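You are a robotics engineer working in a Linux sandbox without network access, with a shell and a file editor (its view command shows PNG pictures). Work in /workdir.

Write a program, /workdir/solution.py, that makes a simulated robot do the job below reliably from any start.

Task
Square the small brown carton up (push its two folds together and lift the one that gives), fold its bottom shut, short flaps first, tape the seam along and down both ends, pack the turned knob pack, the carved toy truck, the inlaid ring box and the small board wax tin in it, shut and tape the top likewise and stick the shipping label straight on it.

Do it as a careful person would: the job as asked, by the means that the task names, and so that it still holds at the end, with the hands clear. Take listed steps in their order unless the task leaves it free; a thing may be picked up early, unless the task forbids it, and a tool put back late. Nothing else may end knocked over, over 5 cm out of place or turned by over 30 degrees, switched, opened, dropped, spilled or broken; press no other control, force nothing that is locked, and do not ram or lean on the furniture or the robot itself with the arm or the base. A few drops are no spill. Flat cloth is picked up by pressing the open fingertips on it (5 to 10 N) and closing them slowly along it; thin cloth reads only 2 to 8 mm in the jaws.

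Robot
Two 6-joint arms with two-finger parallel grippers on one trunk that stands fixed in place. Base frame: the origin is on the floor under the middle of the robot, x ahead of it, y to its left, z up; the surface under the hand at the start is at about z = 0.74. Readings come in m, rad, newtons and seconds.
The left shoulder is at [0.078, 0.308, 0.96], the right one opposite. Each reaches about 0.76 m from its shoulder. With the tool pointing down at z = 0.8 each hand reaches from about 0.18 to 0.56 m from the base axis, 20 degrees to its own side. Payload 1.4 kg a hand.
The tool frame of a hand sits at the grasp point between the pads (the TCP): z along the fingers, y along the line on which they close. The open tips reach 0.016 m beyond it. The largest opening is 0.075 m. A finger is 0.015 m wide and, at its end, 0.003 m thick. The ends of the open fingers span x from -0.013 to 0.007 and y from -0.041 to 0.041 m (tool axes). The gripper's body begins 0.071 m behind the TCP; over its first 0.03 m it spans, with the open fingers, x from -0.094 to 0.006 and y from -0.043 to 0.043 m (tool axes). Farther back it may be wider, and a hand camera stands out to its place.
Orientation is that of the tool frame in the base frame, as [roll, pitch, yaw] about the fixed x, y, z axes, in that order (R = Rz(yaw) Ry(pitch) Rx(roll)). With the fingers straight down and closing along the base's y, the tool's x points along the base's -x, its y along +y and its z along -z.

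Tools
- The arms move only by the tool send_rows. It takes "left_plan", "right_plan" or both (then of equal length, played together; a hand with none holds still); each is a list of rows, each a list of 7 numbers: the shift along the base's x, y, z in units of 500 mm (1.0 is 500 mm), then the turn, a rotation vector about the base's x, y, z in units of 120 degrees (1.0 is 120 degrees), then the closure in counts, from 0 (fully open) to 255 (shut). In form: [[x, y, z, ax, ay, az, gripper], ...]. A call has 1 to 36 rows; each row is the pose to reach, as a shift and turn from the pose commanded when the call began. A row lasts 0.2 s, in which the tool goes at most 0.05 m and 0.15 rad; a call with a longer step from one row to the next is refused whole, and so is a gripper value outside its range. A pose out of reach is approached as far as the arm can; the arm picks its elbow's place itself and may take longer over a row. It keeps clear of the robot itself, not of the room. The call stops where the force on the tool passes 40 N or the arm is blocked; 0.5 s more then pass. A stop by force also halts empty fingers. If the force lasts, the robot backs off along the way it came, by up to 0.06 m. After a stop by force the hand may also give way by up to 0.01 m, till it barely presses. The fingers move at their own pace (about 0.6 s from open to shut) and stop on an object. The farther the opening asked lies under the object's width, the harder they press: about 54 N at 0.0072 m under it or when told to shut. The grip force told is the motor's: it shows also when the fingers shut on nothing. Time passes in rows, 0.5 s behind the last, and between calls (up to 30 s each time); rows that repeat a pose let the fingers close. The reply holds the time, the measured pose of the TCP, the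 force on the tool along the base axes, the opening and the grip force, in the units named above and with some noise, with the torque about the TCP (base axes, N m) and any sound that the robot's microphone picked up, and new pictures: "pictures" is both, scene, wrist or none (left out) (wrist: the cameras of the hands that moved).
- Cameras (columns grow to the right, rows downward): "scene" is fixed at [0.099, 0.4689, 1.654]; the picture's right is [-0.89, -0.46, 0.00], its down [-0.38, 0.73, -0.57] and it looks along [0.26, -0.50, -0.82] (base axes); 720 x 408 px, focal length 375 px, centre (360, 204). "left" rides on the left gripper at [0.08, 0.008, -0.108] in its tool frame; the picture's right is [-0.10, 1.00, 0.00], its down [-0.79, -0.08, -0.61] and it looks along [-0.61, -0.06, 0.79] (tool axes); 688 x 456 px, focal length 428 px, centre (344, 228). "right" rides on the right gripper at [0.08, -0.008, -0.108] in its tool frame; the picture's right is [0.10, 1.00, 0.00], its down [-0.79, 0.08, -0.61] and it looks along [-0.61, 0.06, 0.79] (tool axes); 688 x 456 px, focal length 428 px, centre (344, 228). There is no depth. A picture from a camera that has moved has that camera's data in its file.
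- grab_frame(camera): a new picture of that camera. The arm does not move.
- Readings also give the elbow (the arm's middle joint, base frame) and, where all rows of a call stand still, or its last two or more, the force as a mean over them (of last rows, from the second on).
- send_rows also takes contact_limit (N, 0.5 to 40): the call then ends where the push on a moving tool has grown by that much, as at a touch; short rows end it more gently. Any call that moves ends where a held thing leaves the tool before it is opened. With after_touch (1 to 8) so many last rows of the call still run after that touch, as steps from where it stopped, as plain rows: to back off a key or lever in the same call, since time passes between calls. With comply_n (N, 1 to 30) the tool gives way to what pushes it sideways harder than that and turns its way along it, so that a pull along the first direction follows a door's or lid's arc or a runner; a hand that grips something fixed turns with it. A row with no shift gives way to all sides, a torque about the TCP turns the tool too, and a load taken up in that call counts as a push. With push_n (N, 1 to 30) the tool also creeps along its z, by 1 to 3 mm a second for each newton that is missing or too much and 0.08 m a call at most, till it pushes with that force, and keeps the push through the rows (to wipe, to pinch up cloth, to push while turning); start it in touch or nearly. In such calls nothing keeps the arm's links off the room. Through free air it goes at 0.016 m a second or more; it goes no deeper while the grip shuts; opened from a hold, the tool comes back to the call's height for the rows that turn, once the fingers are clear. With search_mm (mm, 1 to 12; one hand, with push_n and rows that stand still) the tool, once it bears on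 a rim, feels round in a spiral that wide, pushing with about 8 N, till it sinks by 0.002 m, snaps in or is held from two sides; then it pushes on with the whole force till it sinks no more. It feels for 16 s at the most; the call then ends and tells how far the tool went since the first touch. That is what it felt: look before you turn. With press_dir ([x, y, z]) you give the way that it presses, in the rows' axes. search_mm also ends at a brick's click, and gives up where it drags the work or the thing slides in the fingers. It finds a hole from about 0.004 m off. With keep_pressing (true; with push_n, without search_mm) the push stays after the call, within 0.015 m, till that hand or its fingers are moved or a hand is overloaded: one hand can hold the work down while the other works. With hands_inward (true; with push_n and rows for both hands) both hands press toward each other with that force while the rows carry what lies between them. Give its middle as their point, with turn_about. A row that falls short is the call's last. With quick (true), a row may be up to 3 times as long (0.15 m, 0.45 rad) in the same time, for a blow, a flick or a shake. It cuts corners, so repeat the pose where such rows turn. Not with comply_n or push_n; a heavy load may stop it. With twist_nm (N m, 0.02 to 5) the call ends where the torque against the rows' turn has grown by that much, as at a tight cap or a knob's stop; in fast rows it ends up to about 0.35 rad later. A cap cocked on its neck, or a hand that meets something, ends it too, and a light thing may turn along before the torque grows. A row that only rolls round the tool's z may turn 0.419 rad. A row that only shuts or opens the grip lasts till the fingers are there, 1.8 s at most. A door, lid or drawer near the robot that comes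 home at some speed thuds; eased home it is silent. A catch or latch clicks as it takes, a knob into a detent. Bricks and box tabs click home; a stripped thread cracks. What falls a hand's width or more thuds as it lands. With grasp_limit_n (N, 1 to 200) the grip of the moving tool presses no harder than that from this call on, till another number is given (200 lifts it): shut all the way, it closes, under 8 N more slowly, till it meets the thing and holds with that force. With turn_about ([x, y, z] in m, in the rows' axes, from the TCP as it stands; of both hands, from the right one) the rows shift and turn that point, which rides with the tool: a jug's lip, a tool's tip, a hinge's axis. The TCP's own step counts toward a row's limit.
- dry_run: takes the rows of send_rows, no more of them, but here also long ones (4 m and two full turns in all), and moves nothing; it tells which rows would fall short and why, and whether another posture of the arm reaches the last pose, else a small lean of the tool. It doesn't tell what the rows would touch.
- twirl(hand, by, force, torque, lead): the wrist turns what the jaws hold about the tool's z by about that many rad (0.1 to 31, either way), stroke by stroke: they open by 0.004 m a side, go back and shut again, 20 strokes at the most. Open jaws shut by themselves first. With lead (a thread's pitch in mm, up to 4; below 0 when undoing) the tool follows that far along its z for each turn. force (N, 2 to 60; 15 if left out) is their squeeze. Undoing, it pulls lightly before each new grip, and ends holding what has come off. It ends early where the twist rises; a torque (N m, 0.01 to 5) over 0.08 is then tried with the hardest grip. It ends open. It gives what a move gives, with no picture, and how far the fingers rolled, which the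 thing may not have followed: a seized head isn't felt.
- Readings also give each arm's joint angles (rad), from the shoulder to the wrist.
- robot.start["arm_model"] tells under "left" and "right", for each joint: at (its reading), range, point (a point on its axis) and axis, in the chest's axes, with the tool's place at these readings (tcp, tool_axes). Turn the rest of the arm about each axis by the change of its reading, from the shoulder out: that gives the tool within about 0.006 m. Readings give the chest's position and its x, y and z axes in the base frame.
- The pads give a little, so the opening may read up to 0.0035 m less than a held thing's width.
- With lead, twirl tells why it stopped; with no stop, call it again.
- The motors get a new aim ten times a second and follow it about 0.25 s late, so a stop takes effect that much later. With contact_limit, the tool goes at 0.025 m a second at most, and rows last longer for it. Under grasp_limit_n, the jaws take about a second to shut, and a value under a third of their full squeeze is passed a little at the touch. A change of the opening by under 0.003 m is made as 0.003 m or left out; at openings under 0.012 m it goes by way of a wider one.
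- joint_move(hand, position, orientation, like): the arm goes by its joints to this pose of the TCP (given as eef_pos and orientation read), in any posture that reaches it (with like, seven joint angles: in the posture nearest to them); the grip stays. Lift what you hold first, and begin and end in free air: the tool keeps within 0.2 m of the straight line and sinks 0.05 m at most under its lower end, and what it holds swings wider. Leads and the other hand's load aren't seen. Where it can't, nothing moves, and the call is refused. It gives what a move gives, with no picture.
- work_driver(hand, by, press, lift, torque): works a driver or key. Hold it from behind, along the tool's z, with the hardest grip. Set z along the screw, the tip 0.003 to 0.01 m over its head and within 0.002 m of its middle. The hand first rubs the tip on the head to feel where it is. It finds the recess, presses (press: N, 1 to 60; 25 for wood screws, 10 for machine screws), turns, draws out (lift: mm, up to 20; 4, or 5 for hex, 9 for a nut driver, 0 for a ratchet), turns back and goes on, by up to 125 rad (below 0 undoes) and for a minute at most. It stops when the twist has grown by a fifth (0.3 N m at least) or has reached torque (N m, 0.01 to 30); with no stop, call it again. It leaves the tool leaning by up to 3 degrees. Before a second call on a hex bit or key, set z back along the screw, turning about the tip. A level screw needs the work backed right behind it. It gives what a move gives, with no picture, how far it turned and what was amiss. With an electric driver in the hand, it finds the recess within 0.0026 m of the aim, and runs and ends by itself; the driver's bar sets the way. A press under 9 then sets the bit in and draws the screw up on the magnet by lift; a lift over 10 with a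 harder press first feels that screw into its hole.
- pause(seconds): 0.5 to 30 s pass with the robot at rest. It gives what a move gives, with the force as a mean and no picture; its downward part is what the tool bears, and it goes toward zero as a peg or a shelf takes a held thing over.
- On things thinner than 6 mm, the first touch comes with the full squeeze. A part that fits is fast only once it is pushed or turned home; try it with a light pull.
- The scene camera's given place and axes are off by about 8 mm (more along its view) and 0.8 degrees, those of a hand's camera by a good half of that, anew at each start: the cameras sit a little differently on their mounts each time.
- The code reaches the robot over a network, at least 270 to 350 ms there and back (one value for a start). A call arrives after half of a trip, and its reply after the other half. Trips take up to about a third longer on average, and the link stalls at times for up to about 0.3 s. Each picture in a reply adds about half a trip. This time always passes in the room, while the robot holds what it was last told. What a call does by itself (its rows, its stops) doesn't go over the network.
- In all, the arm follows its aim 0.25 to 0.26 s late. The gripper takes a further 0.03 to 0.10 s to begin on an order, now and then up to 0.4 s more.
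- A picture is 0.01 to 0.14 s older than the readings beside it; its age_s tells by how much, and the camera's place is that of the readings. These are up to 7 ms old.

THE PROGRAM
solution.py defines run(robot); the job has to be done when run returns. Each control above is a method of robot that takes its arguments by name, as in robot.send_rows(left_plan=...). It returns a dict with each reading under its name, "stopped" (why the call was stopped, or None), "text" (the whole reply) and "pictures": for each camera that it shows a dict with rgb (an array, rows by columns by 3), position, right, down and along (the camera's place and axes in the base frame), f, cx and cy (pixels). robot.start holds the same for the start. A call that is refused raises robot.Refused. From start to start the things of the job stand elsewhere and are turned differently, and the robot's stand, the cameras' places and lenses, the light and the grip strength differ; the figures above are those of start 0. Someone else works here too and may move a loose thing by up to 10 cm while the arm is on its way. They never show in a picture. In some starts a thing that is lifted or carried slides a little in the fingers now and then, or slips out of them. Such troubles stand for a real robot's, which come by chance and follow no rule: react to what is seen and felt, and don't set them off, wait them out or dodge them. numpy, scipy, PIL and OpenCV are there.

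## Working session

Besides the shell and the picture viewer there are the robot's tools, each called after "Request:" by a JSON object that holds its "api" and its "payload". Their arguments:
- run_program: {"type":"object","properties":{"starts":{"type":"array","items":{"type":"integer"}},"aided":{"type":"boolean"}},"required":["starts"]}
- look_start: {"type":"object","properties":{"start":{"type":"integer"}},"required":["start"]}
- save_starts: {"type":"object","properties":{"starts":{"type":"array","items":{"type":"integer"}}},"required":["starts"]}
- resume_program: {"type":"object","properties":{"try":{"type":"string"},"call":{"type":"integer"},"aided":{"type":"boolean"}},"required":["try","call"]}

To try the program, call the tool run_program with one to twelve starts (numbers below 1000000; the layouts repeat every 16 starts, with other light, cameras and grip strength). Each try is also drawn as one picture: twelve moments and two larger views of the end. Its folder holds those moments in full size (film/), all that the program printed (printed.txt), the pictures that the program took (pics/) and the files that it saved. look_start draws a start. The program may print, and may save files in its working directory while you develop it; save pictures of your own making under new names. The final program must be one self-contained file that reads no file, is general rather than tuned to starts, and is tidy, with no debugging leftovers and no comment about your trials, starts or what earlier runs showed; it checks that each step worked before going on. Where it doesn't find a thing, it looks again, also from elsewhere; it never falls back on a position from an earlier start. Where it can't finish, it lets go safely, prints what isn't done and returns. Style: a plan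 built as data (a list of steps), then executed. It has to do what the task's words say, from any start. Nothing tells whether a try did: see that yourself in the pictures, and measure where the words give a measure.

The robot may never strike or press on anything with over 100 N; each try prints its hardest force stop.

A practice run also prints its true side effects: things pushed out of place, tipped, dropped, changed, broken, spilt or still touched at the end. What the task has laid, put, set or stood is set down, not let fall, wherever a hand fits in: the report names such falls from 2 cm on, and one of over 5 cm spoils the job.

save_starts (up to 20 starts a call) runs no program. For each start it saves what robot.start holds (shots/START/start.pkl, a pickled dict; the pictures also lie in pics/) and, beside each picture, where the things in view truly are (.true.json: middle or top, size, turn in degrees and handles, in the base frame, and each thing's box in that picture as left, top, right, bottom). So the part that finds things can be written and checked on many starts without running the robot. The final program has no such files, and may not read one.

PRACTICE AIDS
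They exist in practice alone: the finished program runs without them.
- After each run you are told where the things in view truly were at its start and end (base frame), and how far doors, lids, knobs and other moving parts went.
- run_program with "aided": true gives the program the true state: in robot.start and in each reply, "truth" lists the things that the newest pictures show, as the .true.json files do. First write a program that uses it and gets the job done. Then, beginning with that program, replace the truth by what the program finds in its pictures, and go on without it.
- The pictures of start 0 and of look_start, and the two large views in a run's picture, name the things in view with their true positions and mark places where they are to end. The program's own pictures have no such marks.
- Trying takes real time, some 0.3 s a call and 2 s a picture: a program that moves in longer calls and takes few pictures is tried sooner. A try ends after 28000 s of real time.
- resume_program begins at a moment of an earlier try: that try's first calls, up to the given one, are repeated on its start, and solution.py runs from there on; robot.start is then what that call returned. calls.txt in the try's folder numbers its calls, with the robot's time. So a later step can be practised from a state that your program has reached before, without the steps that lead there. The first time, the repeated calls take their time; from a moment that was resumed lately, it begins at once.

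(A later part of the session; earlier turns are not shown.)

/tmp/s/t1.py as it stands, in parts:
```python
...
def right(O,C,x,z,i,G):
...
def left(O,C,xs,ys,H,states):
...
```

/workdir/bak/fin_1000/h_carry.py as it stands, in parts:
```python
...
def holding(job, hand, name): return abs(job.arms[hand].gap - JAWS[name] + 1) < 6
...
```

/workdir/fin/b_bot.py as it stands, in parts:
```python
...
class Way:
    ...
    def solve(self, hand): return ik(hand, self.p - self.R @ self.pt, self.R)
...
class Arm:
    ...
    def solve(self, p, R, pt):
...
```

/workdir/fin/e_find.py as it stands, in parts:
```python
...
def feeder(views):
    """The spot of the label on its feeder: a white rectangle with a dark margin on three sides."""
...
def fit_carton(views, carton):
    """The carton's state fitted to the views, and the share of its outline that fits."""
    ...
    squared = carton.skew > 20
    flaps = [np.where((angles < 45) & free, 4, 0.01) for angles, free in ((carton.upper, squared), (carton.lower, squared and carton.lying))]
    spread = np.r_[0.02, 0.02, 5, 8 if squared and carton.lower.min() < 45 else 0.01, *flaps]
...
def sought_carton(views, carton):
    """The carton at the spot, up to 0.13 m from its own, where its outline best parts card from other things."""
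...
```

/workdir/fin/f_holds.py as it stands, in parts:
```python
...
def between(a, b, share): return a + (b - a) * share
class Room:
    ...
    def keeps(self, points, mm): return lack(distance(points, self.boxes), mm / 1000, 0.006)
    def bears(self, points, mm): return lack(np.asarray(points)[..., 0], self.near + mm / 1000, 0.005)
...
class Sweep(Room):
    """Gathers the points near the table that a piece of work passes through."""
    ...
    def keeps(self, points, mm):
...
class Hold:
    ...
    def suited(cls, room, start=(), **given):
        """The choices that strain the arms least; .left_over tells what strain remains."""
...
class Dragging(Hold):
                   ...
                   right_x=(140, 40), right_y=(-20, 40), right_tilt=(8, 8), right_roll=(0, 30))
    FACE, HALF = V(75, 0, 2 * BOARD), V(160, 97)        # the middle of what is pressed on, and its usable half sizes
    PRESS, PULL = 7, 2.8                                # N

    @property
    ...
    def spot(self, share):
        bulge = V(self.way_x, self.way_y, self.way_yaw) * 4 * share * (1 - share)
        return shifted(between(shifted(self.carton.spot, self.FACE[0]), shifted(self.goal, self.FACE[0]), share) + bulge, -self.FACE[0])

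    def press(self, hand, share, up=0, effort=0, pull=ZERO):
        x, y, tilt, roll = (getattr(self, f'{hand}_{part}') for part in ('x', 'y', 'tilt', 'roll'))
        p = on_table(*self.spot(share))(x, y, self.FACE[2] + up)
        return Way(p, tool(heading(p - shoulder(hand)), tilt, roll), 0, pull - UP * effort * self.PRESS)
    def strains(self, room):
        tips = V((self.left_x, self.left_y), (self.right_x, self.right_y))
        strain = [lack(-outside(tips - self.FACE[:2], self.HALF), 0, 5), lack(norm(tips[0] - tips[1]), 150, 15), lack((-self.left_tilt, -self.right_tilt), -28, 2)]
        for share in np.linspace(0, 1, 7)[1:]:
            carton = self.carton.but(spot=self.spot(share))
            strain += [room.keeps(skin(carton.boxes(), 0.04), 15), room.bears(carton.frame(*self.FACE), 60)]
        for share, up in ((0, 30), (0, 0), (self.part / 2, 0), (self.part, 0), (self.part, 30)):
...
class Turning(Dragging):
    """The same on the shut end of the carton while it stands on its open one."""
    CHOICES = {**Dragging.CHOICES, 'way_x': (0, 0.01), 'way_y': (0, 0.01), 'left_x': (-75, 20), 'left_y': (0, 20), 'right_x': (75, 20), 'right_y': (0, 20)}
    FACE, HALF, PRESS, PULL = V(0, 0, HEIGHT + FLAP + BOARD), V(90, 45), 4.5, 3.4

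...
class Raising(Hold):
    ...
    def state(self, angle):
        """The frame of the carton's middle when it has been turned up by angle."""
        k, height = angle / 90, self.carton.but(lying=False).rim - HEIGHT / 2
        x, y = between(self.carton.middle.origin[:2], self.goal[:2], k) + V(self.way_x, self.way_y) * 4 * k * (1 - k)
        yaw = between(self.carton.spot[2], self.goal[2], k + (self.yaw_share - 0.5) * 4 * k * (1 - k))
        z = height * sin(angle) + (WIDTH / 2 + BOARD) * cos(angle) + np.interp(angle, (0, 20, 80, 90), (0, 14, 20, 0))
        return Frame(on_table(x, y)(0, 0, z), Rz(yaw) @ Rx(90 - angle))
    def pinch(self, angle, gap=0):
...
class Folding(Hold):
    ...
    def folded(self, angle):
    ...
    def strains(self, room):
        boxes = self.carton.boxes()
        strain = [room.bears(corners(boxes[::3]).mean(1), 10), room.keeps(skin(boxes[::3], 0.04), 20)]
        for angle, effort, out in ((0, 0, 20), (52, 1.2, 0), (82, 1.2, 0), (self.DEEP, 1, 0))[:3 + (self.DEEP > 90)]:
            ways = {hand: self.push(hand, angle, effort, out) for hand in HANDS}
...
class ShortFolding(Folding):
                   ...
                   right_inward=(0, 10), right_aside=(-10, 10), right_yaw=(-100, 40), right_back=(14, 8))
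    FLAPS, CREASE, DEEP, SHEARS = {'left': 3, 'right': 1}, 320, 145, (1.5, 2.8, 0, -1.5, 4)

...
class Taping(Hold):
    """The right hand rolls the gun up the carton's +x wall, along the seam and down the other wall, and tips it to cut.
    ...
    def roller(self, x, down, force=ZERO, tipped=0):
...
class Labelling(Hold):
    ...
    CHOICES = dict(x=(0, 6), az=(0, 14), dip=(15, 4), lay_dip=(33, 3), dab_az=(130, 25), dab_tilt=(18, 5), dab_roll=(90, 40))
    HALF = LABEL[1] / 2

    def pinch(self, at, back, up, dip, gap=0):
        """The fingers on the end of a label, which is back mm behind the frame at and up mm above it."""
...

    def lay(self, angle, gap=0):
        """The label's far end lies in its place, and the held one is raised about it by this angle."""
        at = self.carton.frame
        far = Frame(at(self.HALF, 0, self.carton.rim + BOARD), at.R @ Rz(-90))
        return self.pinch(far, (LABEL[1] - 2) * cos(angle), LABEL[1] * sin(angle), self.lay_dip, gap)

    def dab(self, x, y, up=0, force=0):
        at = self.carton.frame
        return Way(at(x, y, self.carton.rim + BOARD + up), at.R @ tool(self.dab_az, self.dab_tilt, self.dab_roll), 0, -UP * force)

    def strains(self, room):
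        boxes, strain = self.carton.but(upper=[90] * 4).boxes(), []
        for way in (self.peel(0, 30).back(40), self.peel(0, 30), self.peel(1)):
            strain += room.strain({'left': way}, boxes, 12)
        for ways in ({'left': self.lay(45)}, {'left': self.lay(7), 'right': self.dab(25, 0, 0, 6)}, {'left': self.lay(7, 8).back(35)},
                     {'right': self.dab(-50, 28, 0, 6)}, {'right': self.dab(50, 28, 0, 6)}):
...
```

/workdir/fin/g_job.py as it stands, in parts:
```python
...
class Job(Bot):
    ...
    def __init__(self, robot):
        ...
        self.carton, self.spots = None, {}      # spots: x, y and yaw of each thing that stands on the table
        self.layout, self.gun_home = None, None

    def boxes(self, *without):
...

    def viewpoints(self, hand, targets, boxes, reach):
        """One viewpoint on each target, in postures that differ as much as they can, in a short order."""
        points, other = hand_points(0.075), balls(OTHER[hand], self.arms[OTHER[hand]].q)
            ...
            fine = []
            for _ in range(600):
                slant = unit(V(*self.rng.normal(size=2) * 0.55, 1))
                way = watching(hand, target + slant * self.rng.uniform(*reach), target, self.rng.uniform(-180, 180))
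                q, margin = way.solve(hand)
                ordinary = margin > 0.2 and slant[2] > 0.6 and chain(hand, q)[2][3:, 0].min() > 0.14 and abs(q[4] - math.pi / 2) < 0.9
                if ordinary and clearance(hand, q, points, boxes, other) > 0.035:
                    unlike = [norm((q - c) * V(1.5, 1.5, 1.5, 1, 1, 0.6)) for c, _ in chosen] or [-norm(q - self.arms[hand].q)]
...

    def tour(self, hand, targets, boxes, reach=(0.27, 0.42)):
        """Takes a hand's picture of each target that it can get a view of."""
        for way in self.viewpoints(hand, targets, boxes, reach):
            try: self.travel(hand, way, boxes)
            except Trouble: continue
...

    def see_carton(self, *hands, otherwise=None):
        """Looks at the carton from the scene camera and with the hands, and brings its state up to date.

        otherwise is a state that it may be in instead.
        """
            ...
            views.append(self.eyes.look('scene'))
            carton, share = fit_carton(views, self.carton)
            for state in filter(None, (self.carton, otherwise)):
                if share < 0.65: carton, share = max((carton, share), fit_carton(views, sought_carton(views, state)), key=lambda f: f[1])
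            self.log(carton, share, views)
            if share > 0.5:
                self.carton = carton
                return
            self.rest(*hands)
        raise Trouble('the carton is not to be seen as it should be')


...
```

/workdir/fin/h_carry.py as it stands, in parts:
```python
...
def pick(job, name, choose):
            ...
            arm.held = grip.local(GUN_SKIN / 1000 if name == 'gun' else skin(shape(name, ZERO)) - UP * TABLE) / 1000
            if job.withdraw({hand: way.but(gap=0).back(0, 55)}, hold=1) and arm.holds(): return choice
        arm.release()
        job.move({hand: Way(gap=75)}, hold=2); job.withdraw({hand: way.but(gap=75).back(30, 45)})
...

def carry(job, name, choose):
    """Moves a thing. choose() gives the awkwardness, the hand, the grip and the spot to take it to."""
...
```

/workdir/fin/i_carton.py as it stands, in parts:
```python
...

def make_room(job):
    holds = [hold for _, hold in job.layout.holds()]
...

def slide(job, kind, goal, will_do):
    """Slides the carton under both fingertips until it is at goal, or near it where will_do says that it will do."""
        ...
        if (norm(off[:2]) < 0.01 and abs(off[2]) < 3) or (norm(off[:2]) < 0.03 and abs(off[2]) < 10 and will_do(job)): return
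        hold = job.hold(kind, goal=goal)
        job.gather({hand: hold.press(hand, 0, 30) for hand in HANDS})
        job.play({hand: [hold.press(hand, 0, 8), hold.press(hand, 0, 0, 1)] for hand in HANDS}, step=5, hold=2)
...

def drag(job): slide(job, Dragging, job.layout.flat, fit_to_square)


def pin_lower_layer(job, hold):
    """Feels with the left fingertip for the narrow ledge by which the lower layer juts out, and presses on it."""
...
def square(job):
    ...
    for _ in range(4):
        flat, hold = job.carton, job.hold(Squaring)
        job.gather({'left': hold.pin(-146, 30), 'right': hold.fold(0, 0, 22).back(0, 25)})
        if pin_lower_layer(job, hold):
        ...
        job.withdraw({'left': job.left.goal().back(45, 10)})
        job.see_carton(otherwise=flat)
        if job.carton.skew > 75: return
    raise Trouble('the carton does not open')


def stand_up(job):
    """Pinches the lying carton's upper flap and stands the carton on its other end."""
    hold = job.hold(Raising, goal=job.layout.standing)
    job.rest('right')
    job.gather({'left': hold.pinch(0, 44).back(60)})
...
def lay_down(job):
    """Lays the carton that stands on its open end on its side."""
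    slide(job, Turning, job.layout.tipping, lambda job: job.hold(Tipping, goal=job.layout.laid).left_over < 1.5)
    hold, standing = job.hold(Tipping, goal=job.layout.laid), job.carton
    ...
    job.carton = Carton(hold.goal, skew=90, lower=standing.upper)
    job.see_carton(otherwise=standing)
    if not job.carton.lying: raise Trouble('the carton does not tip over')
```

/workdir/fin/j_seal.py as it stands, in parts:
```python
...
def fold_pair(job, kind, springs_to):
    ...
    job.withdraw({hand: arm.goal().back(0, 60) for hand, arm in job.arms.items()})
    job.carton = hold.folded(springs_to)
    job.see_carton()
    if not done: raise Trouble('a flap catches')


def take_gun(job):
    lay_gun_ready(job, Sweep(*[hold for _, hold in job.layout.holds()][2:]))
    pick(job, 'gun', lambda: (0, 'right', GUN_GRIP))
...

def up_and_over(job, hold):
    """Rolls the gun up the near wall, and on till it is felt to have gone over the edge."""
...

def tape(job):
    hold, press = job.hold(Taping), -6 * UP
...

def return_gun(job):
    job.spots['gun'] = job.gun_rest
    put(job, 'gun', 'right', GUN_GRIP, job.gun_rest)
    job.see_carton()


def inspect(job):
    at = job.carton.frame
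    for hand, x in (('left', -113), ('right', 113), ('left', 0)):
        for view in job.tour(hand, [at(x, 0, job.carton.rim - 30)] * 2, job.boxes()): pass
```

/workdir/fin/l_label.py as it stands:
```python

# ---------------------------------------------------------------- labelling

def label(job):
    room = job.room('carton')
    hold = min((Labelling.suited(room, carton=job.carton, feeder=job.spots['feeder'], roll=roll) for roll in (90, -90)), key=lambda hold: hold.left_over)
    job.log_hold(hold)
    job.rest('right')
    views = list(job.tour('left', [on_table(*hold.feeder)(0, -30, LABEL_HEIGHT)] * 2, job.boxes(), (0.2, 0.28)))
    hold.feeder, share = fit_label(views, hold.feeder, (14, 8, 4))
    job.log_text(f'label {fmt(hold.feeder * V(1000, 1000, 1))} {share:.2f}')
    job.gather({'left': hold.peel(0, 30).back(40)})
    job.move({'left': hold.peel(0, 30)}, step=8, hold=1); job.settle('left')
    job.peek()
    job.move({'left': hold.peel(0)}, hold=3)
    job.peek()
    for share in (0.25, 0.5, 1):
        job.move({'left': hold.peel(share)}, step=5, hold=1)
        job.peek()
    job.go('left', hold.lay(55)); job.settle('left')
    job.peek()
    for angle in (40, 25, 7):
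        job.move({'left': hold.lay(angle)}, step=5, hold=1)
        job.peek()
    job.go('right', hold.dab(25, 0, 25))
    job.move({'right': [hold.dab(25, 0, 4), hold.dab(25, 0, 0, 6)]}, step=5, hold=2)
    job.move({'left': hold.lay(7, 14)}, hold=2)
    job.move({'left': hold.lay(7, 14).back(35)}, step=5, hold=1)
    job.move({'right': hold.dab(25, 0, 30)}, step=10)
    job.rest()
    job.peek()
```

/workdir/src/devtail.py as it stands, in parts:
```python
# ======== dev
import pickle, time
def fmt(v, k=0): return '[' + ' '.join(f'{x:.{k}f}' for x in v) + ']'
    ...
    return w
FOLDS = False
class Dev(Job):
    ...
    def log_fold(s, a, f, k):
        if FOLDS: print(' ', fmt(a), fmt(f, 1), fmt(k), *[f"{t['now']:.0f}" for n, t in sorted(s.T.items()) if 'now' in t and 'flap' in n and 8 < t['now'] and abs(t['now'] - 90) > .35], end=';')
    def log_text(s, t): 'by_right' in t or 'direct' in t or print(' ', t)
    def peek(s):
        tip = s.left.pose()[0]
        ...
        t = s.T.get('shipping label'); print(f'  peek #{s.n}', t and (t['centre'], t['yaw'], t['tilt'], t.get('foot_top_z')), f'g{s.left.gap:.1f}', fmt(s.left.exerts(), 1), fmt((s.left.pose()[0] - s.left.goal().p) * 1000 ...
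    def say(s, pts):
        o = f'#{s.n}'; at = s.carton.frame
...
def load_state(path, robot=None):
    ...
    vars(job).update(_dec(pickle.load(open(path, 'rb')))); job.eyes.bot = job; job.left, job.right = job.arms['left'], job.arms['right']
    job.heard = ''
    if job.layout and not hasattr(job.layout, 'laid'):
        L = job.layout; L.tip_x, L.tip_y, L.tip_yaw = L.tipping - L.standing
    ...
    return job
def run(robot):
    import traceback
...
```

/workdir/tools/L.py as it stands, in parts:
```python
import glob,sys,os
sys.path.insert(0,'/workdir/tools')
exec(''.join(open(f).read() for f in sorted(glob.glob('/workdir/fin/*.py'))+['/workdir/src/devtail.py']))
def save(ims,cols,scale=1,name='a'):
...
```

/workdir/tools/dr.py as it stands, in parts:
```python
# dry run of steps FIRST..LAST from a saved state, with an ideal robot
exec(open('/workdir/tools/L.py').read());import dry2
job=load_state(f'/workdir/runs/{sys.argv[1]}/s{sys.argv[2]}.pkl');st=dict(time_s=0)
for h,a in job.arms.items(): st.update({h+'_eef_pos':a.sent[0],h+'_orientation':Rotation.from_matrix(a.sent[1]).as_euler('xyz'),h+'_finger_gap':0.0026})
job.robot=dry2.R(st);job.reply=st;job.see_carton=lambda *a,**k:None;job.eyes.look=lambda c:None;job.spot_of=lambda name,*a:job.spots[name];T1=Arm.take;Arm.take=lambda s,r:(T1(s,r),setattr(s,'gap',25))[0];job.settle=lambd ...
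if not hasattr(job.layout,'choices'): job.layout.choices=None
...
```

View /workdir/pics/a.png

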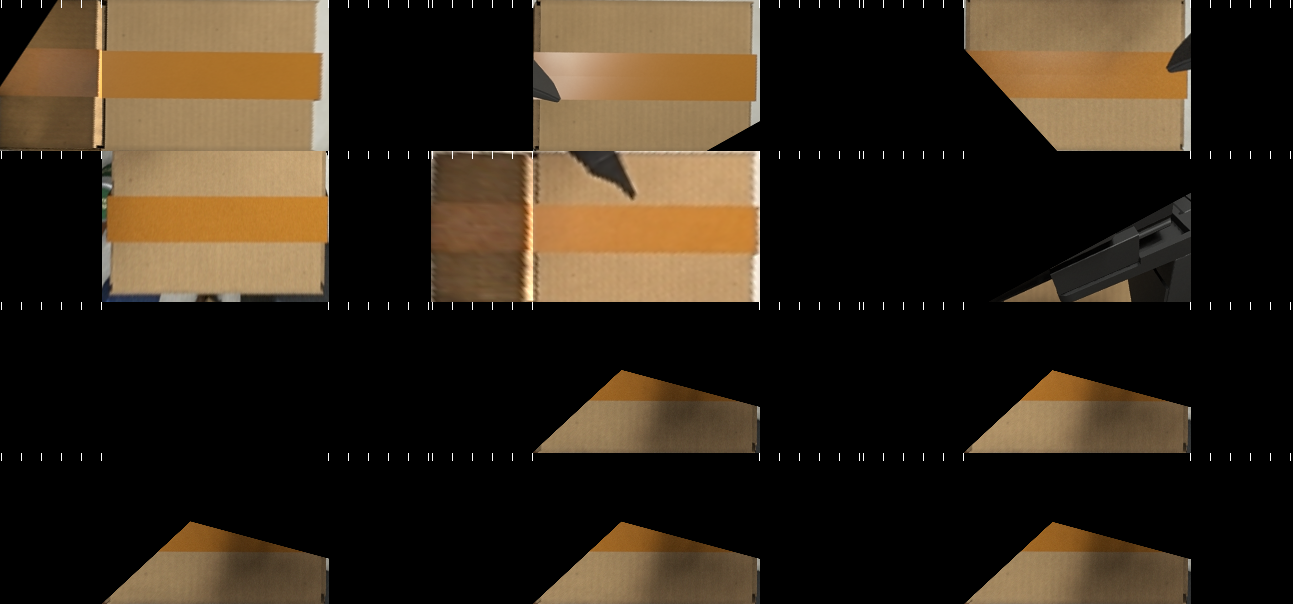

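```bash
cd /workdir && python3 - <<'E'
import re
def sub(p,*pairs):
    s=open(p).read()
    for a,b in zip(pairs[::2],pairs[1::2]):
        assert s.count(a)==1,(p,a,s.count(a)); s=s.replace(a,b)
    open(p,'w').write(s)
open('/workdir/tools/ed.py','w').write('''def sub(p,*pairs):
    p='/workdir/'+p; s=open(p).read()
    for a,b in zip(pairs[::2],pairs[1::2]):
        assert s.count(a)==1,(p,a,s.count(a)); s=s.replace(a,b)
    open(p,'w').write(s)
def cut(p,start,end,new):
    p='/workdir/'+p; s=open(p).read(); i=s.index(start); j=s.index(end,i) if end else len(s)
    open(p,'w').write(s[:i]+new+s[j:])
''')
exec(open('/workdir/tools/ed.py').read())
# --- seeing
sub('fin/g_job.py',
"def viewpoints(self, hand, targets, boxes, reach):\n        \"\"\"One viewpoint on each target, in postures that differ as much as they can, in a short order.\"\"\"",
"def viewpoints(self, hand, targets, boxes, reach, side):\n        \"\"\"One viewpoint on each target, in postures that differ as much as they can, in a short order.\n\n        With side, they lie about that way from the target.\n        \"\"\"",
"slant = unit(V(*self.rng.normal(size=2) * 0.55, 1))","slant = unit(V(*self.rng.normal(size=2) * 0.55, 1) if side is None else unit(side) + self.rng.normal(size=3) * 0.14)",
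"for _ in range(600):","for _ in range(600 if side is None else 2000):",
"ordinary = margin > 0.2 and slant[2] > 0.6 and chain(hand, q)[2][3:, 0].min() > 0.14 and abs(q[4] - math.pi / 2) < 0.9\n                if ordinary and",
"ordinary = slant[2] > 0.6 and abs(q[4] - math.pi / 2) < 0.9 or side is not None\n                if ordinary and margin > 0.2 and chain(hand, q)[2][3:, 0].min() > 0.14 and",
"def tour(self, hand, targets, boxes, reach=(0.27, 0.42)):","def tour(self, hand, targets, boxes, reach=(0.27, 0.42), side=None):",
"self.viewpoints(hand, targets, boxes, reach):\n            try","self.viewpoints(hand, targets, boxes, reach, side):\n            try",
"otherwise=None):","otherwise=()):",
"otherwise is a state that it may be in instead.","otherwise lists the states that it may be in instead. Gives the views.",
"""            carton, share = fit_carton(views, self.carton)
            for state in filter(None, (self.carton, otherwise)):
                if share < 0.65: carton, share = max((carton, share), fit_carton(views, sought_carton(views, state)), key=lambda f: f[1])
            self.log(carton, share, views)
            if share > 0.5:
                self.carton = carton
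                return
""","""            carton, share = fit_carton(views, self.carton)
            for state, far in [(state, False) for state in otherwise] + [(state, True) for state in (self.carton, *otherwise)]:
                if share < (0.65 if far else 0.9):
                    other, its_share = fit_carton(views, sought_carton(views, state) if far else state)
                    if its_share > share + 0.03: carton, share = other, its_share
            self.log(carton, share, views)
            if share > 0.5:
                self.carton = carton
                return views
""",
"self.layout, self.gun_home = None, None","self.layout, self.gun_home = None, None\n        self.holding = {}                       # by hand: the thing in it, the grip, and the spot that it was taken from")
sub('fin/e_find.py',
"flaps = [np.where((angles < 45) & free, 4, 0.01)","flaps = [np.where((angles < 60) & free, 4, 0.01)")
s=open('fin/e_find.py').read()+'''

def tape_contrast(views, at, across, facing):
    """How much a place on the carton differs in colour from the card to either side of it; nan where it is not seen."""
    X = at + np.outer((-45, -8, 0, 8, 45), across) / 1000
    found = []
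    for view in (view for view in views if unit(view.p - at) @ facing > 0.3):
        colours = np.array([laid_on(view, field, X[None])[0] for field in (view.strength, np.log(view.light))]).T
        found.append(norm(colours[1:4].mean(0) - colours[[0, 4]], axis=1).min())
    return np.fmax.reduce(found, initial=np.nan)
'''
open('fin/e_find.py','w').write(s)
# --- holds
sub('fin/f_holds.py',
"""    FACE, HALF = V(75, 0, 2 * BOARD), V(160, 97)        # the middle of what is pressed on, and its usable half sizes
    PRESS, PULL = 7, 2.8                                # N
""","""    MIDDLE, HALF = 75, V(160, 97)       # the x of what is pressed on, and its usable half sizes
    PRESS, PULL = 7, 2.8                # N
""",
"shifted(between(shifted(self.carton.spot, self.FACE[0]), shifted(self.goal, self.FACE[0]), share) + bulge, -self.FACE[0])",
"shifted(between(shifted(self.carton.spot, self.MIDDLE), shifted(self.goal, self.MIDDLE), share) + bulge, -self.MIDDLE)",
"(x, y, self.FACE[2] + up)","(x, y, BOARD + (BOARD if self.carton.lying else self.carton.rim) + up)",
"tips - self.FACE[:2]","tips - V(self.MIDDLE, 0)","carton.frame(*self.FACE)","carton.frame(self.MIDDLE)",
'"""The same on the shut end of the carton while it stands on its open one."""','"""The same on the shut upper end of the standing carton."""',
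"FACE, HALF, PRESS, PULL = V(0, 0, HEIGHT + FLAP + BOARD), V(90, 45), 4.5, 3.4","MIDDLE, HALF, PRESS, PULL = 0, V(90, 45), 4.5, 3.4",
"(1.5, 2.8, 0, -1.5, 4)","(2.8, 1.5, 0, -1.5, 4)",
"""    def lay(self, angle, gap=0):
        \"\"\"The label's far end lies in its place, and the held one is raised about it by this angle.\"\"\"
        at = self.carton.frame
        far = Frame(at(self.HALF, 0, self.carton.rim + BOARD), at.R @ Rz(-90))
        return self.pinch(far, (LABEL[1] - 2) * cos(angle), LABEL[1] * sin(angle), self.lay_dip, gap)
""","""    def lay(self, angle, gap=0):
        \"\"\"The label's far end lies in its place, and the held one is raised about it by this angle.\"\"\"
        at, back = self.carton.frame, (LABEL[1] - 2) * cos(angle)
        end = Frame(at(self.HALF - back, -self.aside, self.carton.rim + BOARD), at.R @ Rz(-90 - self.askew))
        return self.pinch(end, 0, LABEL[1] * sin(angle), self.lay_dip, gap)

    def hanging(self, x):
        \"\"\"The label as a box while it hangs over the carton: its held end's place, and its turn and slope.\"\"\"
        end = Frame(self.carton.frame(*x[:3]), self.carton.frame.R @ Rz(x[3]) @ Ry(x[4]))
        return [end.box((self.HALF, 0, 0), LABEL, Rz(90))]
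""",
"    HALF = LABEL[1] / 2\n","    HALF = LABEL[1] / 2\n    aside, askew = 0, 0     # by how much the held label has been seen to be off, in mm and degrees\n",
"""        boxes, strain = self.carton.but(upper=[90] * 4).boxes(), []
""","""        boxes = self.carton.boxes()
        strain = [room.bears(corners(boxes[::3]).mean(1), 10), room.keeps(skin(boxes[::3], 0.04), 20)]
""",
"{'left': self.lay(45)}","{'left': self.lay(55)}")
# --- carrying
sub('fin/h_carry.py',
"            if job.withdraw({hand: way.but(gap=0).back(0, 55)}, hold=1) and arm.holds(): return choice\n",
"            job.holding[hand] = name, grip, job.spots[name]\n            if job.withdraw({hand: way.but(gap=0).back(0, 55)}, hold=1) and arm.holds(): return choice\n")
s=open('fin/h_carry.py').read()+'''

def return_gun(job):
    """Puts the gun back where it lay at first."""
    def at_home(spot): return norm(spot[:2] - job.gun_home[:2]) < 0.03 and abs(wrap(spot[2] - job.gun_home[2])) < 17
    def spots(): return filter(at_home, itertools.chain([job.gun_home], free_spots(job, 'gun', job.gun_home, job.gun_home[2] + V(0, 12, -12))))
    for _ in range(3):
        job.find('gun')
        if at_home(job.spots['gun']): return
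        carry(job, 'gun', lambda: best_move(job, 'gun', spots()))
    raise Trouble('the gun is not back in its place')
'''
open('fin/h_carry.py','w').write(s)
# --- carton
cut('fin/i_carton.py','def make_room(job):','def slide(','''def make_room(job, *holds):
    """Moves away what stands in the way of these holds and of the layout's work that is still to come."""
    planned = [hold for _, hold in job.layout.holds()][2 * (not job.carton.lying):]
    clear_away(job, Sweep(*planned, *holds).points, ('gun', *GOODS))


''')
sub('fin/i_carton.py',
"        hold = job.hold(kind, goal=goal)\n","        make_room(job, job.hold(kind, fixtures(job), goal=goal))\n        hold = job.hold(kind, goal=goal)\n",
"def drag(job): slide(job, Dragging, job.layout.flat, fit_to_square)\n\n\n","",
"        flat, hold = job.carton, job.hold(Squaring)\n","        if job.carton.skew > 75: return\n        if job.carton.skew < 20: slide(job, Dragging, job.layout.flat, fit_to_square)\n        make_room(job)\n        flat, hold = job.carton, job.hold(Squaring)\n",
"job.see_carton(otherwise=flat)\n        if job.carton.skew > 75: return\n","job.see_carton(otherwise=[flat])\n",
"""    hold = job.hold(Raising, goal=job.layout.standing)
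    job.rest('right')""","""    if not job.carton.lying: return
    make_room(job)
    hold, lying = job.hold(Raising, goal=job.layout.standing), job.carton
    job.rest('right')""",
"lying=False)\n    job.see_carton()\n","lying=False)\n    job.see_carton(otherwise=[lying])\n    if job.carton.lying: raise Trouble('the carton does not stand')\n",
"    slide(job, Turning, job.layout.tipping,","    if job.carton.lying: return\n    slide(job, Turning, job.layout.tipping,",
"otherwise=standing","otherwise=[standing]")
# --- sealing
cut('fin/j_seal.py',"    job.carton = hold.folded(springs_to)","def up_and_over",'''    job.carton = hold.folded(springs_to)
    flaps = list(hold.FLAPS.values())
    job.see_carton(otherwise=[job.carton.but(upper=np.where(np.isin(range(4), missed), 8, job.carton.upper)) for missed in (flaps, *flaps)])
    if not done or job.carton.upper[flaps].min() < 0.7 * springs_to: raise Trouble('a flap does not stay folded')


''')
cut('fin/j_seal.py',"def tape(job):",None,'''def lay_tape(job):
    hold, press = job.hold(Taping), -6 * UP
    job.go('left', hold.shut(62, 75)); job.settle('left')
    job.travel('right', hold.roller(hold.END + 25, hold.LOW), job.boxes('gun'), turn=0.08); job.settle('right')
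    job.play({'left': [hold.shut(30, 75, -3 * UP), hold.shut(10, 60, -8 * UP), hold.shut(0, 40, -14 * UP)]}, step=10, hold=3)
    up_and_over(job, hold)
    job.play({'right': hold.roller(hold.PAUSE, 0, press)}, step=7)
    job.carton = job.carton.but(upper=[90] * 4)
    job.withdraw({'left': hold.shut(25, 40)})
    job.play({'left': [hold.steady(30), hold.steady(3), hold.steady(0, -16 * UP)]}, step=10, hold=1)
    job.play({'right': [hold.roller(x, 0, press) for x in (0, -55, -103)]}, step=8)
    over_and_down(job, hold)
    job.withdraw({'left': hold.steady(50)})
    job.rest('left', boxes=job.boxes('gun'))
    job.withdraw({'right': hold.roller(-hold.END - 22, -45, ZERO, hold.CUT)})


def check_tape(job):
    """Looks for the tape all along the seam and well down both end walls."""
    views = job.see_carton(otherwise=[job.carton.but(upper=(50, 84, 50, 84))])
    at, rim = job.carton.frame, job.carton.rim
    for hand, end in (('left', -1), ('right', 1)):
        views += job.tour(hand, [at(end * LENGTH / 2, 0, rim - 25)], job.boxes(), (0.16, 0.3), at.along(end, 0, 1.1))
    places = [(at(x, 0, rim + BOARD), UP) for x in range(-90, 91, 45)]
    places += [(at(end * (LENGTH / 2 + BOARD), 0, rim - down), at.along(end)) for end in (-1, 1) for down in (14, 34)]
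    contrasts = V(*[tape_contrast(views, place, at.along(0, 1), facing) for place, facing in places])
    job.log_tape(contrasts, views)
    if job.carton.upper.min() < 80 or (contrasts < 0.1).any(): raise Trouble('the tape does not lie as it should')


def tape(job):
    lay_gun_ready(job, Sweep(*[hold for _, hold in job.layout.holds()][2:]))
    pick(job, 'gun', lambda: (0, 'right', GUN_GRIP))
    lay_tape(job)
    set_down(job, 'right')
    check_tape(job)
''')
sub('fin/h_carry.py',"def carry(job, name, choose):",'''def set_down(job, hand):
    """Sets the thing in a hand down where it was taken from."""
    name, grip, spot = job.holding[hand]
    if not put(job, name, hand, grip, spot): job.find(name)


def carry(job, name, choose):''')
open('fin/l_label.py','w').write('''
# ---------------------------------------------------------------- labelling

def labelling(job, room, spot):
    holds = [Labelling.suited(room, carton=job.carton.but(spot=spot), feeder=job.spots['feeder'], roll=roll) for roll in (90, -90)]
    return min(holds, key=lambda hold: hold.left_over)


def make_way_to_label(job):
    """Slides the carton aside where it stands too near the feeder."""
    tried = []
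    for aside in np.arange(0, 0.13, 0.025):
        tried.append(labelling(job, fixtures(job), job.carton.spot - V(0, aside, 0)))
        if tried[-1].left_over < 1: break
    hold = min(tried, key=lambda hold: hold.left_over)
    slide(job, Turning, hold.carton.spot, lambda job: labelling(job, fixtures(job), job.carton.spot).left_over < 1.2)


def peel(job, hold):
    """Pinches the label's end and peels it off the feeder."""
    for _ in range(3):
        views = list(job.tour('left', [on_table(*hold.feeder)(0, -30, LABEL_HEIGHT)] * 2, job.boxes(), (0.2, 0.28)))
        spot, share = fit_label(views, hold.feeder, (14, 8, 4))
        if share < 0.6: spot = feeder(views + [job.eyes.look('scene')])
        job.log_text(f'label {spot is not None and fmt(spot * V(1000, 1000, 1))} {share:.2f}')
        if spot is None: continue
        job.spots['feeder'] = hold.feeder = spot
        job.gather({'left': hold.peel(0, 30).back(40)})
        job.move({'left': hold.peel(0, 30)}, step=8, hold=1); job.settle('left')
        job.move({'left': hold.peel(0)}, hold=3)
        job.log_text(f'gap {job.left.gap:.2f}')
        if 0.1 < job.left.gap < 1: return job.move({'left': [hold.peel(share) for share in (0.25, 0.5, 1)]}, step=5, hold=1)
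        job.move({'left': hold.peel(0, 30)}, hold=2)
        job.withdraw({'left': hold.peel(0, 30).back(45)}, step=8)
    raise Trouble('the label cannot be taken')


def straighten(job, hold):
    """Holds the label over the carton, and takes out what it is seen to hang askew or aside."""
    x = V(hold.HALF - LABEL[1] * cos(55), 0, job.carton.rim + LABEL[1] * sin(55), 0, 45)
    for _ in range(2):
        job.go('left', hold.lay(55)); job.settle('left')
        views = list(job.tour('right', hold.hanging(x)[0][:1], job.boxes() + hold.hanging(x), (0.17, 0.25), job.carton.frame.along(0.5, 0, 1)))
        seen, share = fit_outline(views, hold.hanging, x, V(8, 8, 8, 8, 6), (20, 12, 6, 4), field=paper)
        job.log_hang(seen - x, share, views, hold.hanging(seen))
        if share < 0.4 or (abs(seen[1]) < 6 and abs(seen[3]) < 2): return
        hold.aside, hold.askew = hold.aside + seen[1], hold.askew + seen[3]
    job.move({'left': hold.lay(55)}, step=8, hold=1)


def dab(job, hold, x, y, force=6):
    job.move({'right': hold.dab(x, y, 12)})
    job.move({'right': [hold.dab(x, y, 3), hold.dab(x, y, 0, force)]}, step=5, hold=2)


def label(job):
    hold = labelling(job, job.room('carton'), job.carton.spot)
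    job.log_hold(hold)
    job.rest('right')
    peel(job, hold)
    straighten(job, hold)
    job.move({'left': [hold.lay(angle) for angle in (40, 25, 7)]}, step=5, hold=1)
    job.go('right', hold.dab(25, 0, 25))
    dab(job, hold, 25, 0)
    job.move({'left': hold.lay(7, 14)}, hold=2)
    job.withdraw({'left': hold.lay(7, 14).back(35)}, step=5)
    job.withdraw({'right': hold.dab(25, 0, 30)})
    job.rest('left')


def press_label(job):
    """Presses the whole label down, from the end that is stuck already to the one that was held."""
    hold = labelling(job, job.room('carton'), job.carton.spot)
    def seen():
        views = job.see_carton('right')
        return fit_outline(views, hold.hanging, V(-hold.HALF, 0, job.carton.rim + BOARD, 0, 0), V(10, 10, 0.5, 8, 0.5), (24, 14, 6, 4), field=paper)

    (start, aside, _, askew, _), share = seen()
    if share < 0.5: raise Trouble('the label is not to be seen on the carton')
    hold.carton = job.carton
    job.go('right', hold.dab(45, 0, 25))
    for k, along in enumerate(np.linspace(LABEL[1] - 9, 7, 7)):
        for across in (-26, 0, 26)[::(-1) ** k]:
            x, y, _ = V(start, aside, 0) + Rz(askew) @ V(along, across, 0)
            dab(job, hold, x, y)
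            job.move({'right': hold.dab(x, y, 10)})
    job.withdraw({'right': job.right.goal().back(0, 40)})
    x, share = seen()
    job.log_text(f'label lies {fmt(x, 1)} {share:.2f}')
    if share < 0.5 or abs(x[3]) > 8: raise Trouble('the label does not lie straight')
''')
open('fin/z_plan.py','w').write('''
# ---------------------------------------------------------------- the plan

def sealing(end):
    return [(f'fold the short {end} flaps', fold_pair, ShortFolding, 84),
            (f'fold the long {end} flaps', fold_pair, LongFolding, 50),
            (f'tape the {end}', tape)]


PLAN = [('look the table over', survey),
        ('choose where to work', arrange),
        ('square the carton up', square),
        ('stand it bottom up', stand_up),
        *sealing('bottom'),
        ('lay it on its side', lay_down),
        ('stand it on its bottom', stand_up),
        *[(f'pack the {name}', pack, name) for name in GOODS],
        *sealing('top'),
        ('make way to the label', make_way_to_label),
        ('stick the label on', label),
        ('press the label down', press_label),
        ('put the tape gun back', return_gun),
        ('take the hands clear', Job.rest)]
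TRIES = 3


def let_go(job):
    """Draws both hands back from the work, and sets down what they hold."""
    for hand, arm in job.arms.items():
        arm.reset()
        if 1 < arm.gap < 10: job.move({hand: Way(gap=30)}, hold=2)
    job.withdraw({hand: arm.goal().back(0 if arm.holds() else 25, 45) for hand, arm in job.arms.items()}, step=10)
    for hand, arm in job.arms.items():
        if arm.holds(): set_down(job, hand)
    if job.layout: job.rest()


def succeeds(job, step, *args):
    try:
        step(job, *args)
    except (Trouble, job.robot.Refused) as trouble:
        job.trouble = str(trouble)
        job.log_text(f'TROUBLE #{job.n} {step.__name__}: {trouble}')
        return False
    return True


def work(job, step, *args):
    """Does a step of the plan. After trouble it lets go, looks at the carton afresh and tries again."""
    for _ in range(TRIES):
        if succeeds(job, step, *args): return True
        succeeds(job, let_go)
        if job.layout: succeeds(job, Job.see_carton)
    return False


def run(robot):
    job = Job(robot)
    for k, (what, *step) in enumerate(PLAN):
        if not work(job, *step):
            print(f'Could not {what}: {job.trouble}. Not done:', '; '.join(later for later, *_ in PLAN[k:]))
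            return
    print('The carton is packed, taped and labelled.')
''')
E
python3 - <<'E'
exec(open('/workdir/tools/ed.py').read())
cut('src/devtail.py',"    def peek(s):","    def say(s, pts):",'''    def shot(s, im):
        s.shots = s.shots + [cv2.resize(np.ascontiguousarray(im), (344, 228), interpolation=cv2.INTER_AREA)]
        rows = [np.hstack((s.shots + [s.shots[0] * 0] * 3)[k:k + 4]) for k in range(0, len(s.shots), 4)]; cv2.imwrite('peek.png', np.vstack(rows)[..., ::-1])
    def log_tape(s, c, views):
        print('  tape', fmt(c, 2), s.state()); at = s.carton.frame; e = 113.5
        u, y = np.meshgrid(np.arange(-200, 201, 1.), np.arange(-75, 76, 1.)); X = at.origin + np.stack([np.clip(u, -e, e), y, s.carton.rim + BOARD - np.maximum(abs(u) - e, 0)], -1) @ at.R.T / 1000
        N = np.stack([np.sign(u) * (abs(u) > e), 0 * u, 1. * (abs(u) <= e)], -1) @ at.R.T; out = np.zeros((*u.shape, 3))
        for m in (u < -e, abs(u) <= e, u > e):
            def worth(v): d = v.p - X[m]; return np.nan_to_num(laid_on(v, v.light * 0 + 1, X) [m] * (d * N[m]).sum(-1) / norm(d, axis=-1)).mean()
            v = max(views, key=worth); uv = v.px(X).astype('float32'); im = cv2.remap(v.rgb, uv[..., 0], uv[..., 1], cv2.INTER_LINEAR)[m].astype(float)
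            out[m] = im * 150 / np.percentile(im.max(1), 60).clip(10)
        for k in range(0, 81, 20): out[:8, [int(200 + e + k), int(200 - e - k)]] = 255
        s.shot(out.clip(0, 255).astype('uint8'))
    def log_hang(s, x, share, views, boxes):
        t = s.T.get('shipping label'); print('  hang', fmt(x, 1), f'{share:.2f}', t and wrap(t['yaw'] + 90 - s.T['carton']['yaw'], 180))
        for v in views:
            im = v.rgb.copy(); cv2.polylines(im, [cv2.convexHull(v.px(corners(boxes)[0]).astype('int32'))], True, (255, 0, 255)); s.shot(im)
''')
cut('src/devtail.py',"def run(robot):",None,'''_print, _t0 = print, time.time()
def print(*a, **k):
    with open(os.environ.get('LOG', 'log.txt'), 'a') as f: _print(*a, **k, file=f)
if os.getcwd() == '/workdir' and os.path.basename(sys.argv[0]) != 'solution.py' and 'TOOLS' in globals(): print = _print
def run(robot):
    import traceback
    job = load_state(f'/workdir/runs/{RESUME}/s{FIRST}.pkl', robot) if RESUME else Dev(robot)
    for k, (what, *step) in enumerate(PLAN):
        if not FIRST <= k <= LAST: continue
        job.trace = k in TRACE; t = time.process_time()
        try: ok = work(job, *step)
        except Exception: ok = False; job.trouble = traceback.format_exc()[-700:]
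        if not ok:
            print(f'FAILED {k} {what} #{job.n}:', job.trouble); _print(f'FAILED {k} {what} #{job.n}:', job.trouble); save_state(job, 'fail.pkl', True); return
        save_state(job, f's{k + 1}.pkl', True); vars(job).pop('views', None)
        print(f'{k} {what} #{job.n} cpu{time.process_time() - t:.0f} real{time.time() - _t0:.0f}', job.state() if job.trace else '')
    _print('done')
''')
sub('src/devtail.py','import pickle, time','import os, pickle, sys, time',"    job.heard = ''\n","    job.heard = ''; vars(job).setdefault('holding', {})\n",
 "if FOLDS: print","if FOLDS or s.trace: print") if False else sub('src/devtail.py','import pickle, time','import os, pickle, sys, time',"    job.heard = ''\n","    job.heard = ''; vars(job).setdefault('holding', {})\n","FOLDS = False","FOLDS = True")
sub('tools/L.py',"sys.path.insert","TOOLS=1;sys.path.insert")
sub('tools/dr.py',"job.see_carton=lambda *a,**k:None","job.see_carton=lambda *a,**k:[]")
E
grep -n "Refused" tools/dry2.py | head -3; cat > /tmp/x3.py <<'E'
job.log_layout([])
Taping.miss=lambda s,a,n=[0]:(n.__setitem__(0,n[0]+1),V(-7 if n[0]%5<4 else -14,0,-5))[1]
fit_label=lambda v,s,r:(s,1); fit_outline=lambda v,b,x,*a,**k:(x,1); tape_contrast=lambda *a:1; Dev.log_tape=lambda s,c,v:print('views',len(v)); Dev.log_hang=lambda s,x,h,v,b:print('views',len(v)); job.find=lambda n:None
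def tk(s,r):
    T1(s,r); s.gap=0.3 if step in(label,) else 2.6 if step is stand_up else 25
Arm.take=tk
E
cp runs/085_start0/s11.pkl runs/085_start0/s7.pkl; python3 tools/dr.py 085_start0 7 21 /tmp/x3.py 2>&1 | cut -c1-150 | grep -v "^  \[" | tail -50
```

```text
5:    Refused=KeyError
  layout [425 -93 -74] [431 -76 -39] [433 -79 -81] [413 -83 -86] []
  Turning 0.00 0.00 3 -78 -1 18 5 72 -7 15 3 | 0.1
  wax  #368 0.4 l40[325 87 -156][337 280 -156]
  Turning 0.00 0.00 3 -78 -1 18 5 72 -7 15 3 | 0.1
  Turning 0.00 0.00 0 -81 -2 19 2 82 -3 12 6 | 0.0
  Turning 0.00 0.00 0 -81 -2 19 2 82 -3 12 6 | 0.0
  Tipping 45 50 -10 | 0.1
7 lay it on its side 84
  Raising 2 47 23 84 0.30 0.00 0.00 | 0.3
8 stand it on its bottom 109
  knob #409 2.0 l30[445 213 -172][277 60 90]
  knob pack miss [0 0 -1]
9 pack the knob pack 170
  toy  #432 1.1 l30[557 200 98][277 80 90]
  toy truck miss [-0 -1 -2]
10 pack the toy truck 236
  ring box miss [2 1 -0]
11 pack the ring box 271
  wax  #468 0.6 l0[337 280 -156][297 120 -180]
  wax tin miss [-0 -1 -2]
12 pack the wax tin 331
  ShortFolding 13 36 24 -3 -30 15 -7 -11 -113 13 | 0.2
  LongFolding -0 52 35 18 -76 38 0 -45 | 0.0
  Taping 83 40.00 -63 29 -16 52 -47 28 -45 | 0.1
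views 2
15 tape the top 482
  Turning 0.00 0.00 0 -75 0 18 0 75 -1 9 0 | 0.0
  Turning 0.00 0.00 0 -75 0 18 0 75 -1 9 0 | 0.0
16 make way to the label 500
  Labelling -2 -20 15 33 128 18 96 | 0.0
  label [595 53 -102] 1.00
  gap 0.30
views 0
17 stick the label on 553
  label lies [-57.0 0.0 108.0 0.0 0.0] 1.00
18 press the label down 645
  gun #639 0.1 r20[372 -561 35][497 -600 17]
19 put the tape gun back 667
20 take the hands clear 670
```

```bash
cd /workdir && cat > /tmp/l2.py <<'E'
exec(open('/workdir/tools/L.py').read())
job=load_state('runs/093_start0/s22.pkl')
hold=labelling(job,job.room('carton'),job.carton.spot); job.left.q=hold.lay(55).solve('left')[0]
x=V(hold.HALF - LABEL[1] * cos(55), 0, job.carton.rim + LABEL[1] * sin(55), 0, 45); t=hold.hanging(x)[0][0]; at=job.carton.frame
for side in [(0.5,0,1),(0,0,1),(1,0,1),(0.3,-0.4,1),(0,-0.6,1),(0.6,-0.6,1),(0.3,0.4,1),(1,-0.3,0.6)]:
  for reach in ((0.17,0.25),(0.25,0.36)):
    ws=[w for _ in range(2) for w in job.viewpoints('right',[t],job.boxes()+hold.hanging(x),reach,at.along(*side))]
    print(side,reach,[fmt((w.p-t)@at.R*1000) for w in ws],end='; ')
  print()
E
python3 /tmp/l2.py
```

```text
(0.5, 0, 1) (0.17, 0.25) ['[80 -59 212]']; (0.5, 0, 1) (0.25, 0.36) ['[77 -72 241]']; 
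(0, 0, 1) (0.17, 0.25) []; (0, 0, 1) (0.25, 0.36) ['[-14 -99 265]', '[-47 -91 298]']; 
(1, 0, 1) (0.17, 0.25) []; (1, 0, 1) (0.25, 0.36) []; 
(0.3, -0.4, 1) (0.17, 0.25) ['[2 -124 180]', '[27 -140 153]']; (0.3, -0.4, 1) (0.25, 0.36) ['[82 -207 190]', '[57 -179 289]']; 
(0, -0.6, 1) (0.17, 0.25) ['[1 -167 178]', '[-26 -142 202]']; (0, -0.6, 1) (0.25, 0.36) ['[-29 -179 210]', '[59 -224 205]']; 
(0.6, -0.6, 1) (0.17, 0.25) ['[13 -93 199]', '[30 -145 145]']; (0.6, -0.6, 1) (0.25, 0.36) ['[97 -210 190]', '[82 -206 169]']; 
(0.3, 0.4, 1) (0.17, 0.25) []; (0.3, 0.4, 1) (0.25, 0.36) []; 
(1, -0.3, 0.6) (0.17, 0.25) ['[153 -105 132]']; (1, -0.3, 0.6) (0.25, 0.36) []; 
```

```bash
cd /workdir && python3 - <<'E'
exec(open('/workdir/tools/ed.py').read())
sub('fin/l_label.py',"""        views = list(job.tour('right', hold.hanging(x)[0][:1], job.boxes() + hold.hanging(x), (0.17, 0.25), job.carton.frame.along(0.5, 0, 1)))
""","""        views = [view for side in (0.1, 0.7) for view in
                 job.tour('right', hold.hanging(x)[0][:1], job.boxes() + hold.hanging(x), (0.2, 0.32), job.carton.frame.along(side, -0.5, 1))]
""","abs(seen[1]) < 6 and abs(seen[3]) < 2","abs(seen[1]) < 9 and abs(seen[3]) < 3")
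E
python3 tools/dr.py 085_start0 7 21 /tmp/x3.py 2>&1 | cut -c1-150 | grep -v "^  \[" | tail -7; tools/b.sh 0 30 ""
```

```text
views 2
17 stick the label on 558
  label lies [-57.0 0.0 108.0 0.0 0.0] 1.00
18 press the label down 650
  gun #641 0.1 r20[372 -561 35][497 -600 17]
19 put the tape gun back 672
20 take the hands clear 674
```

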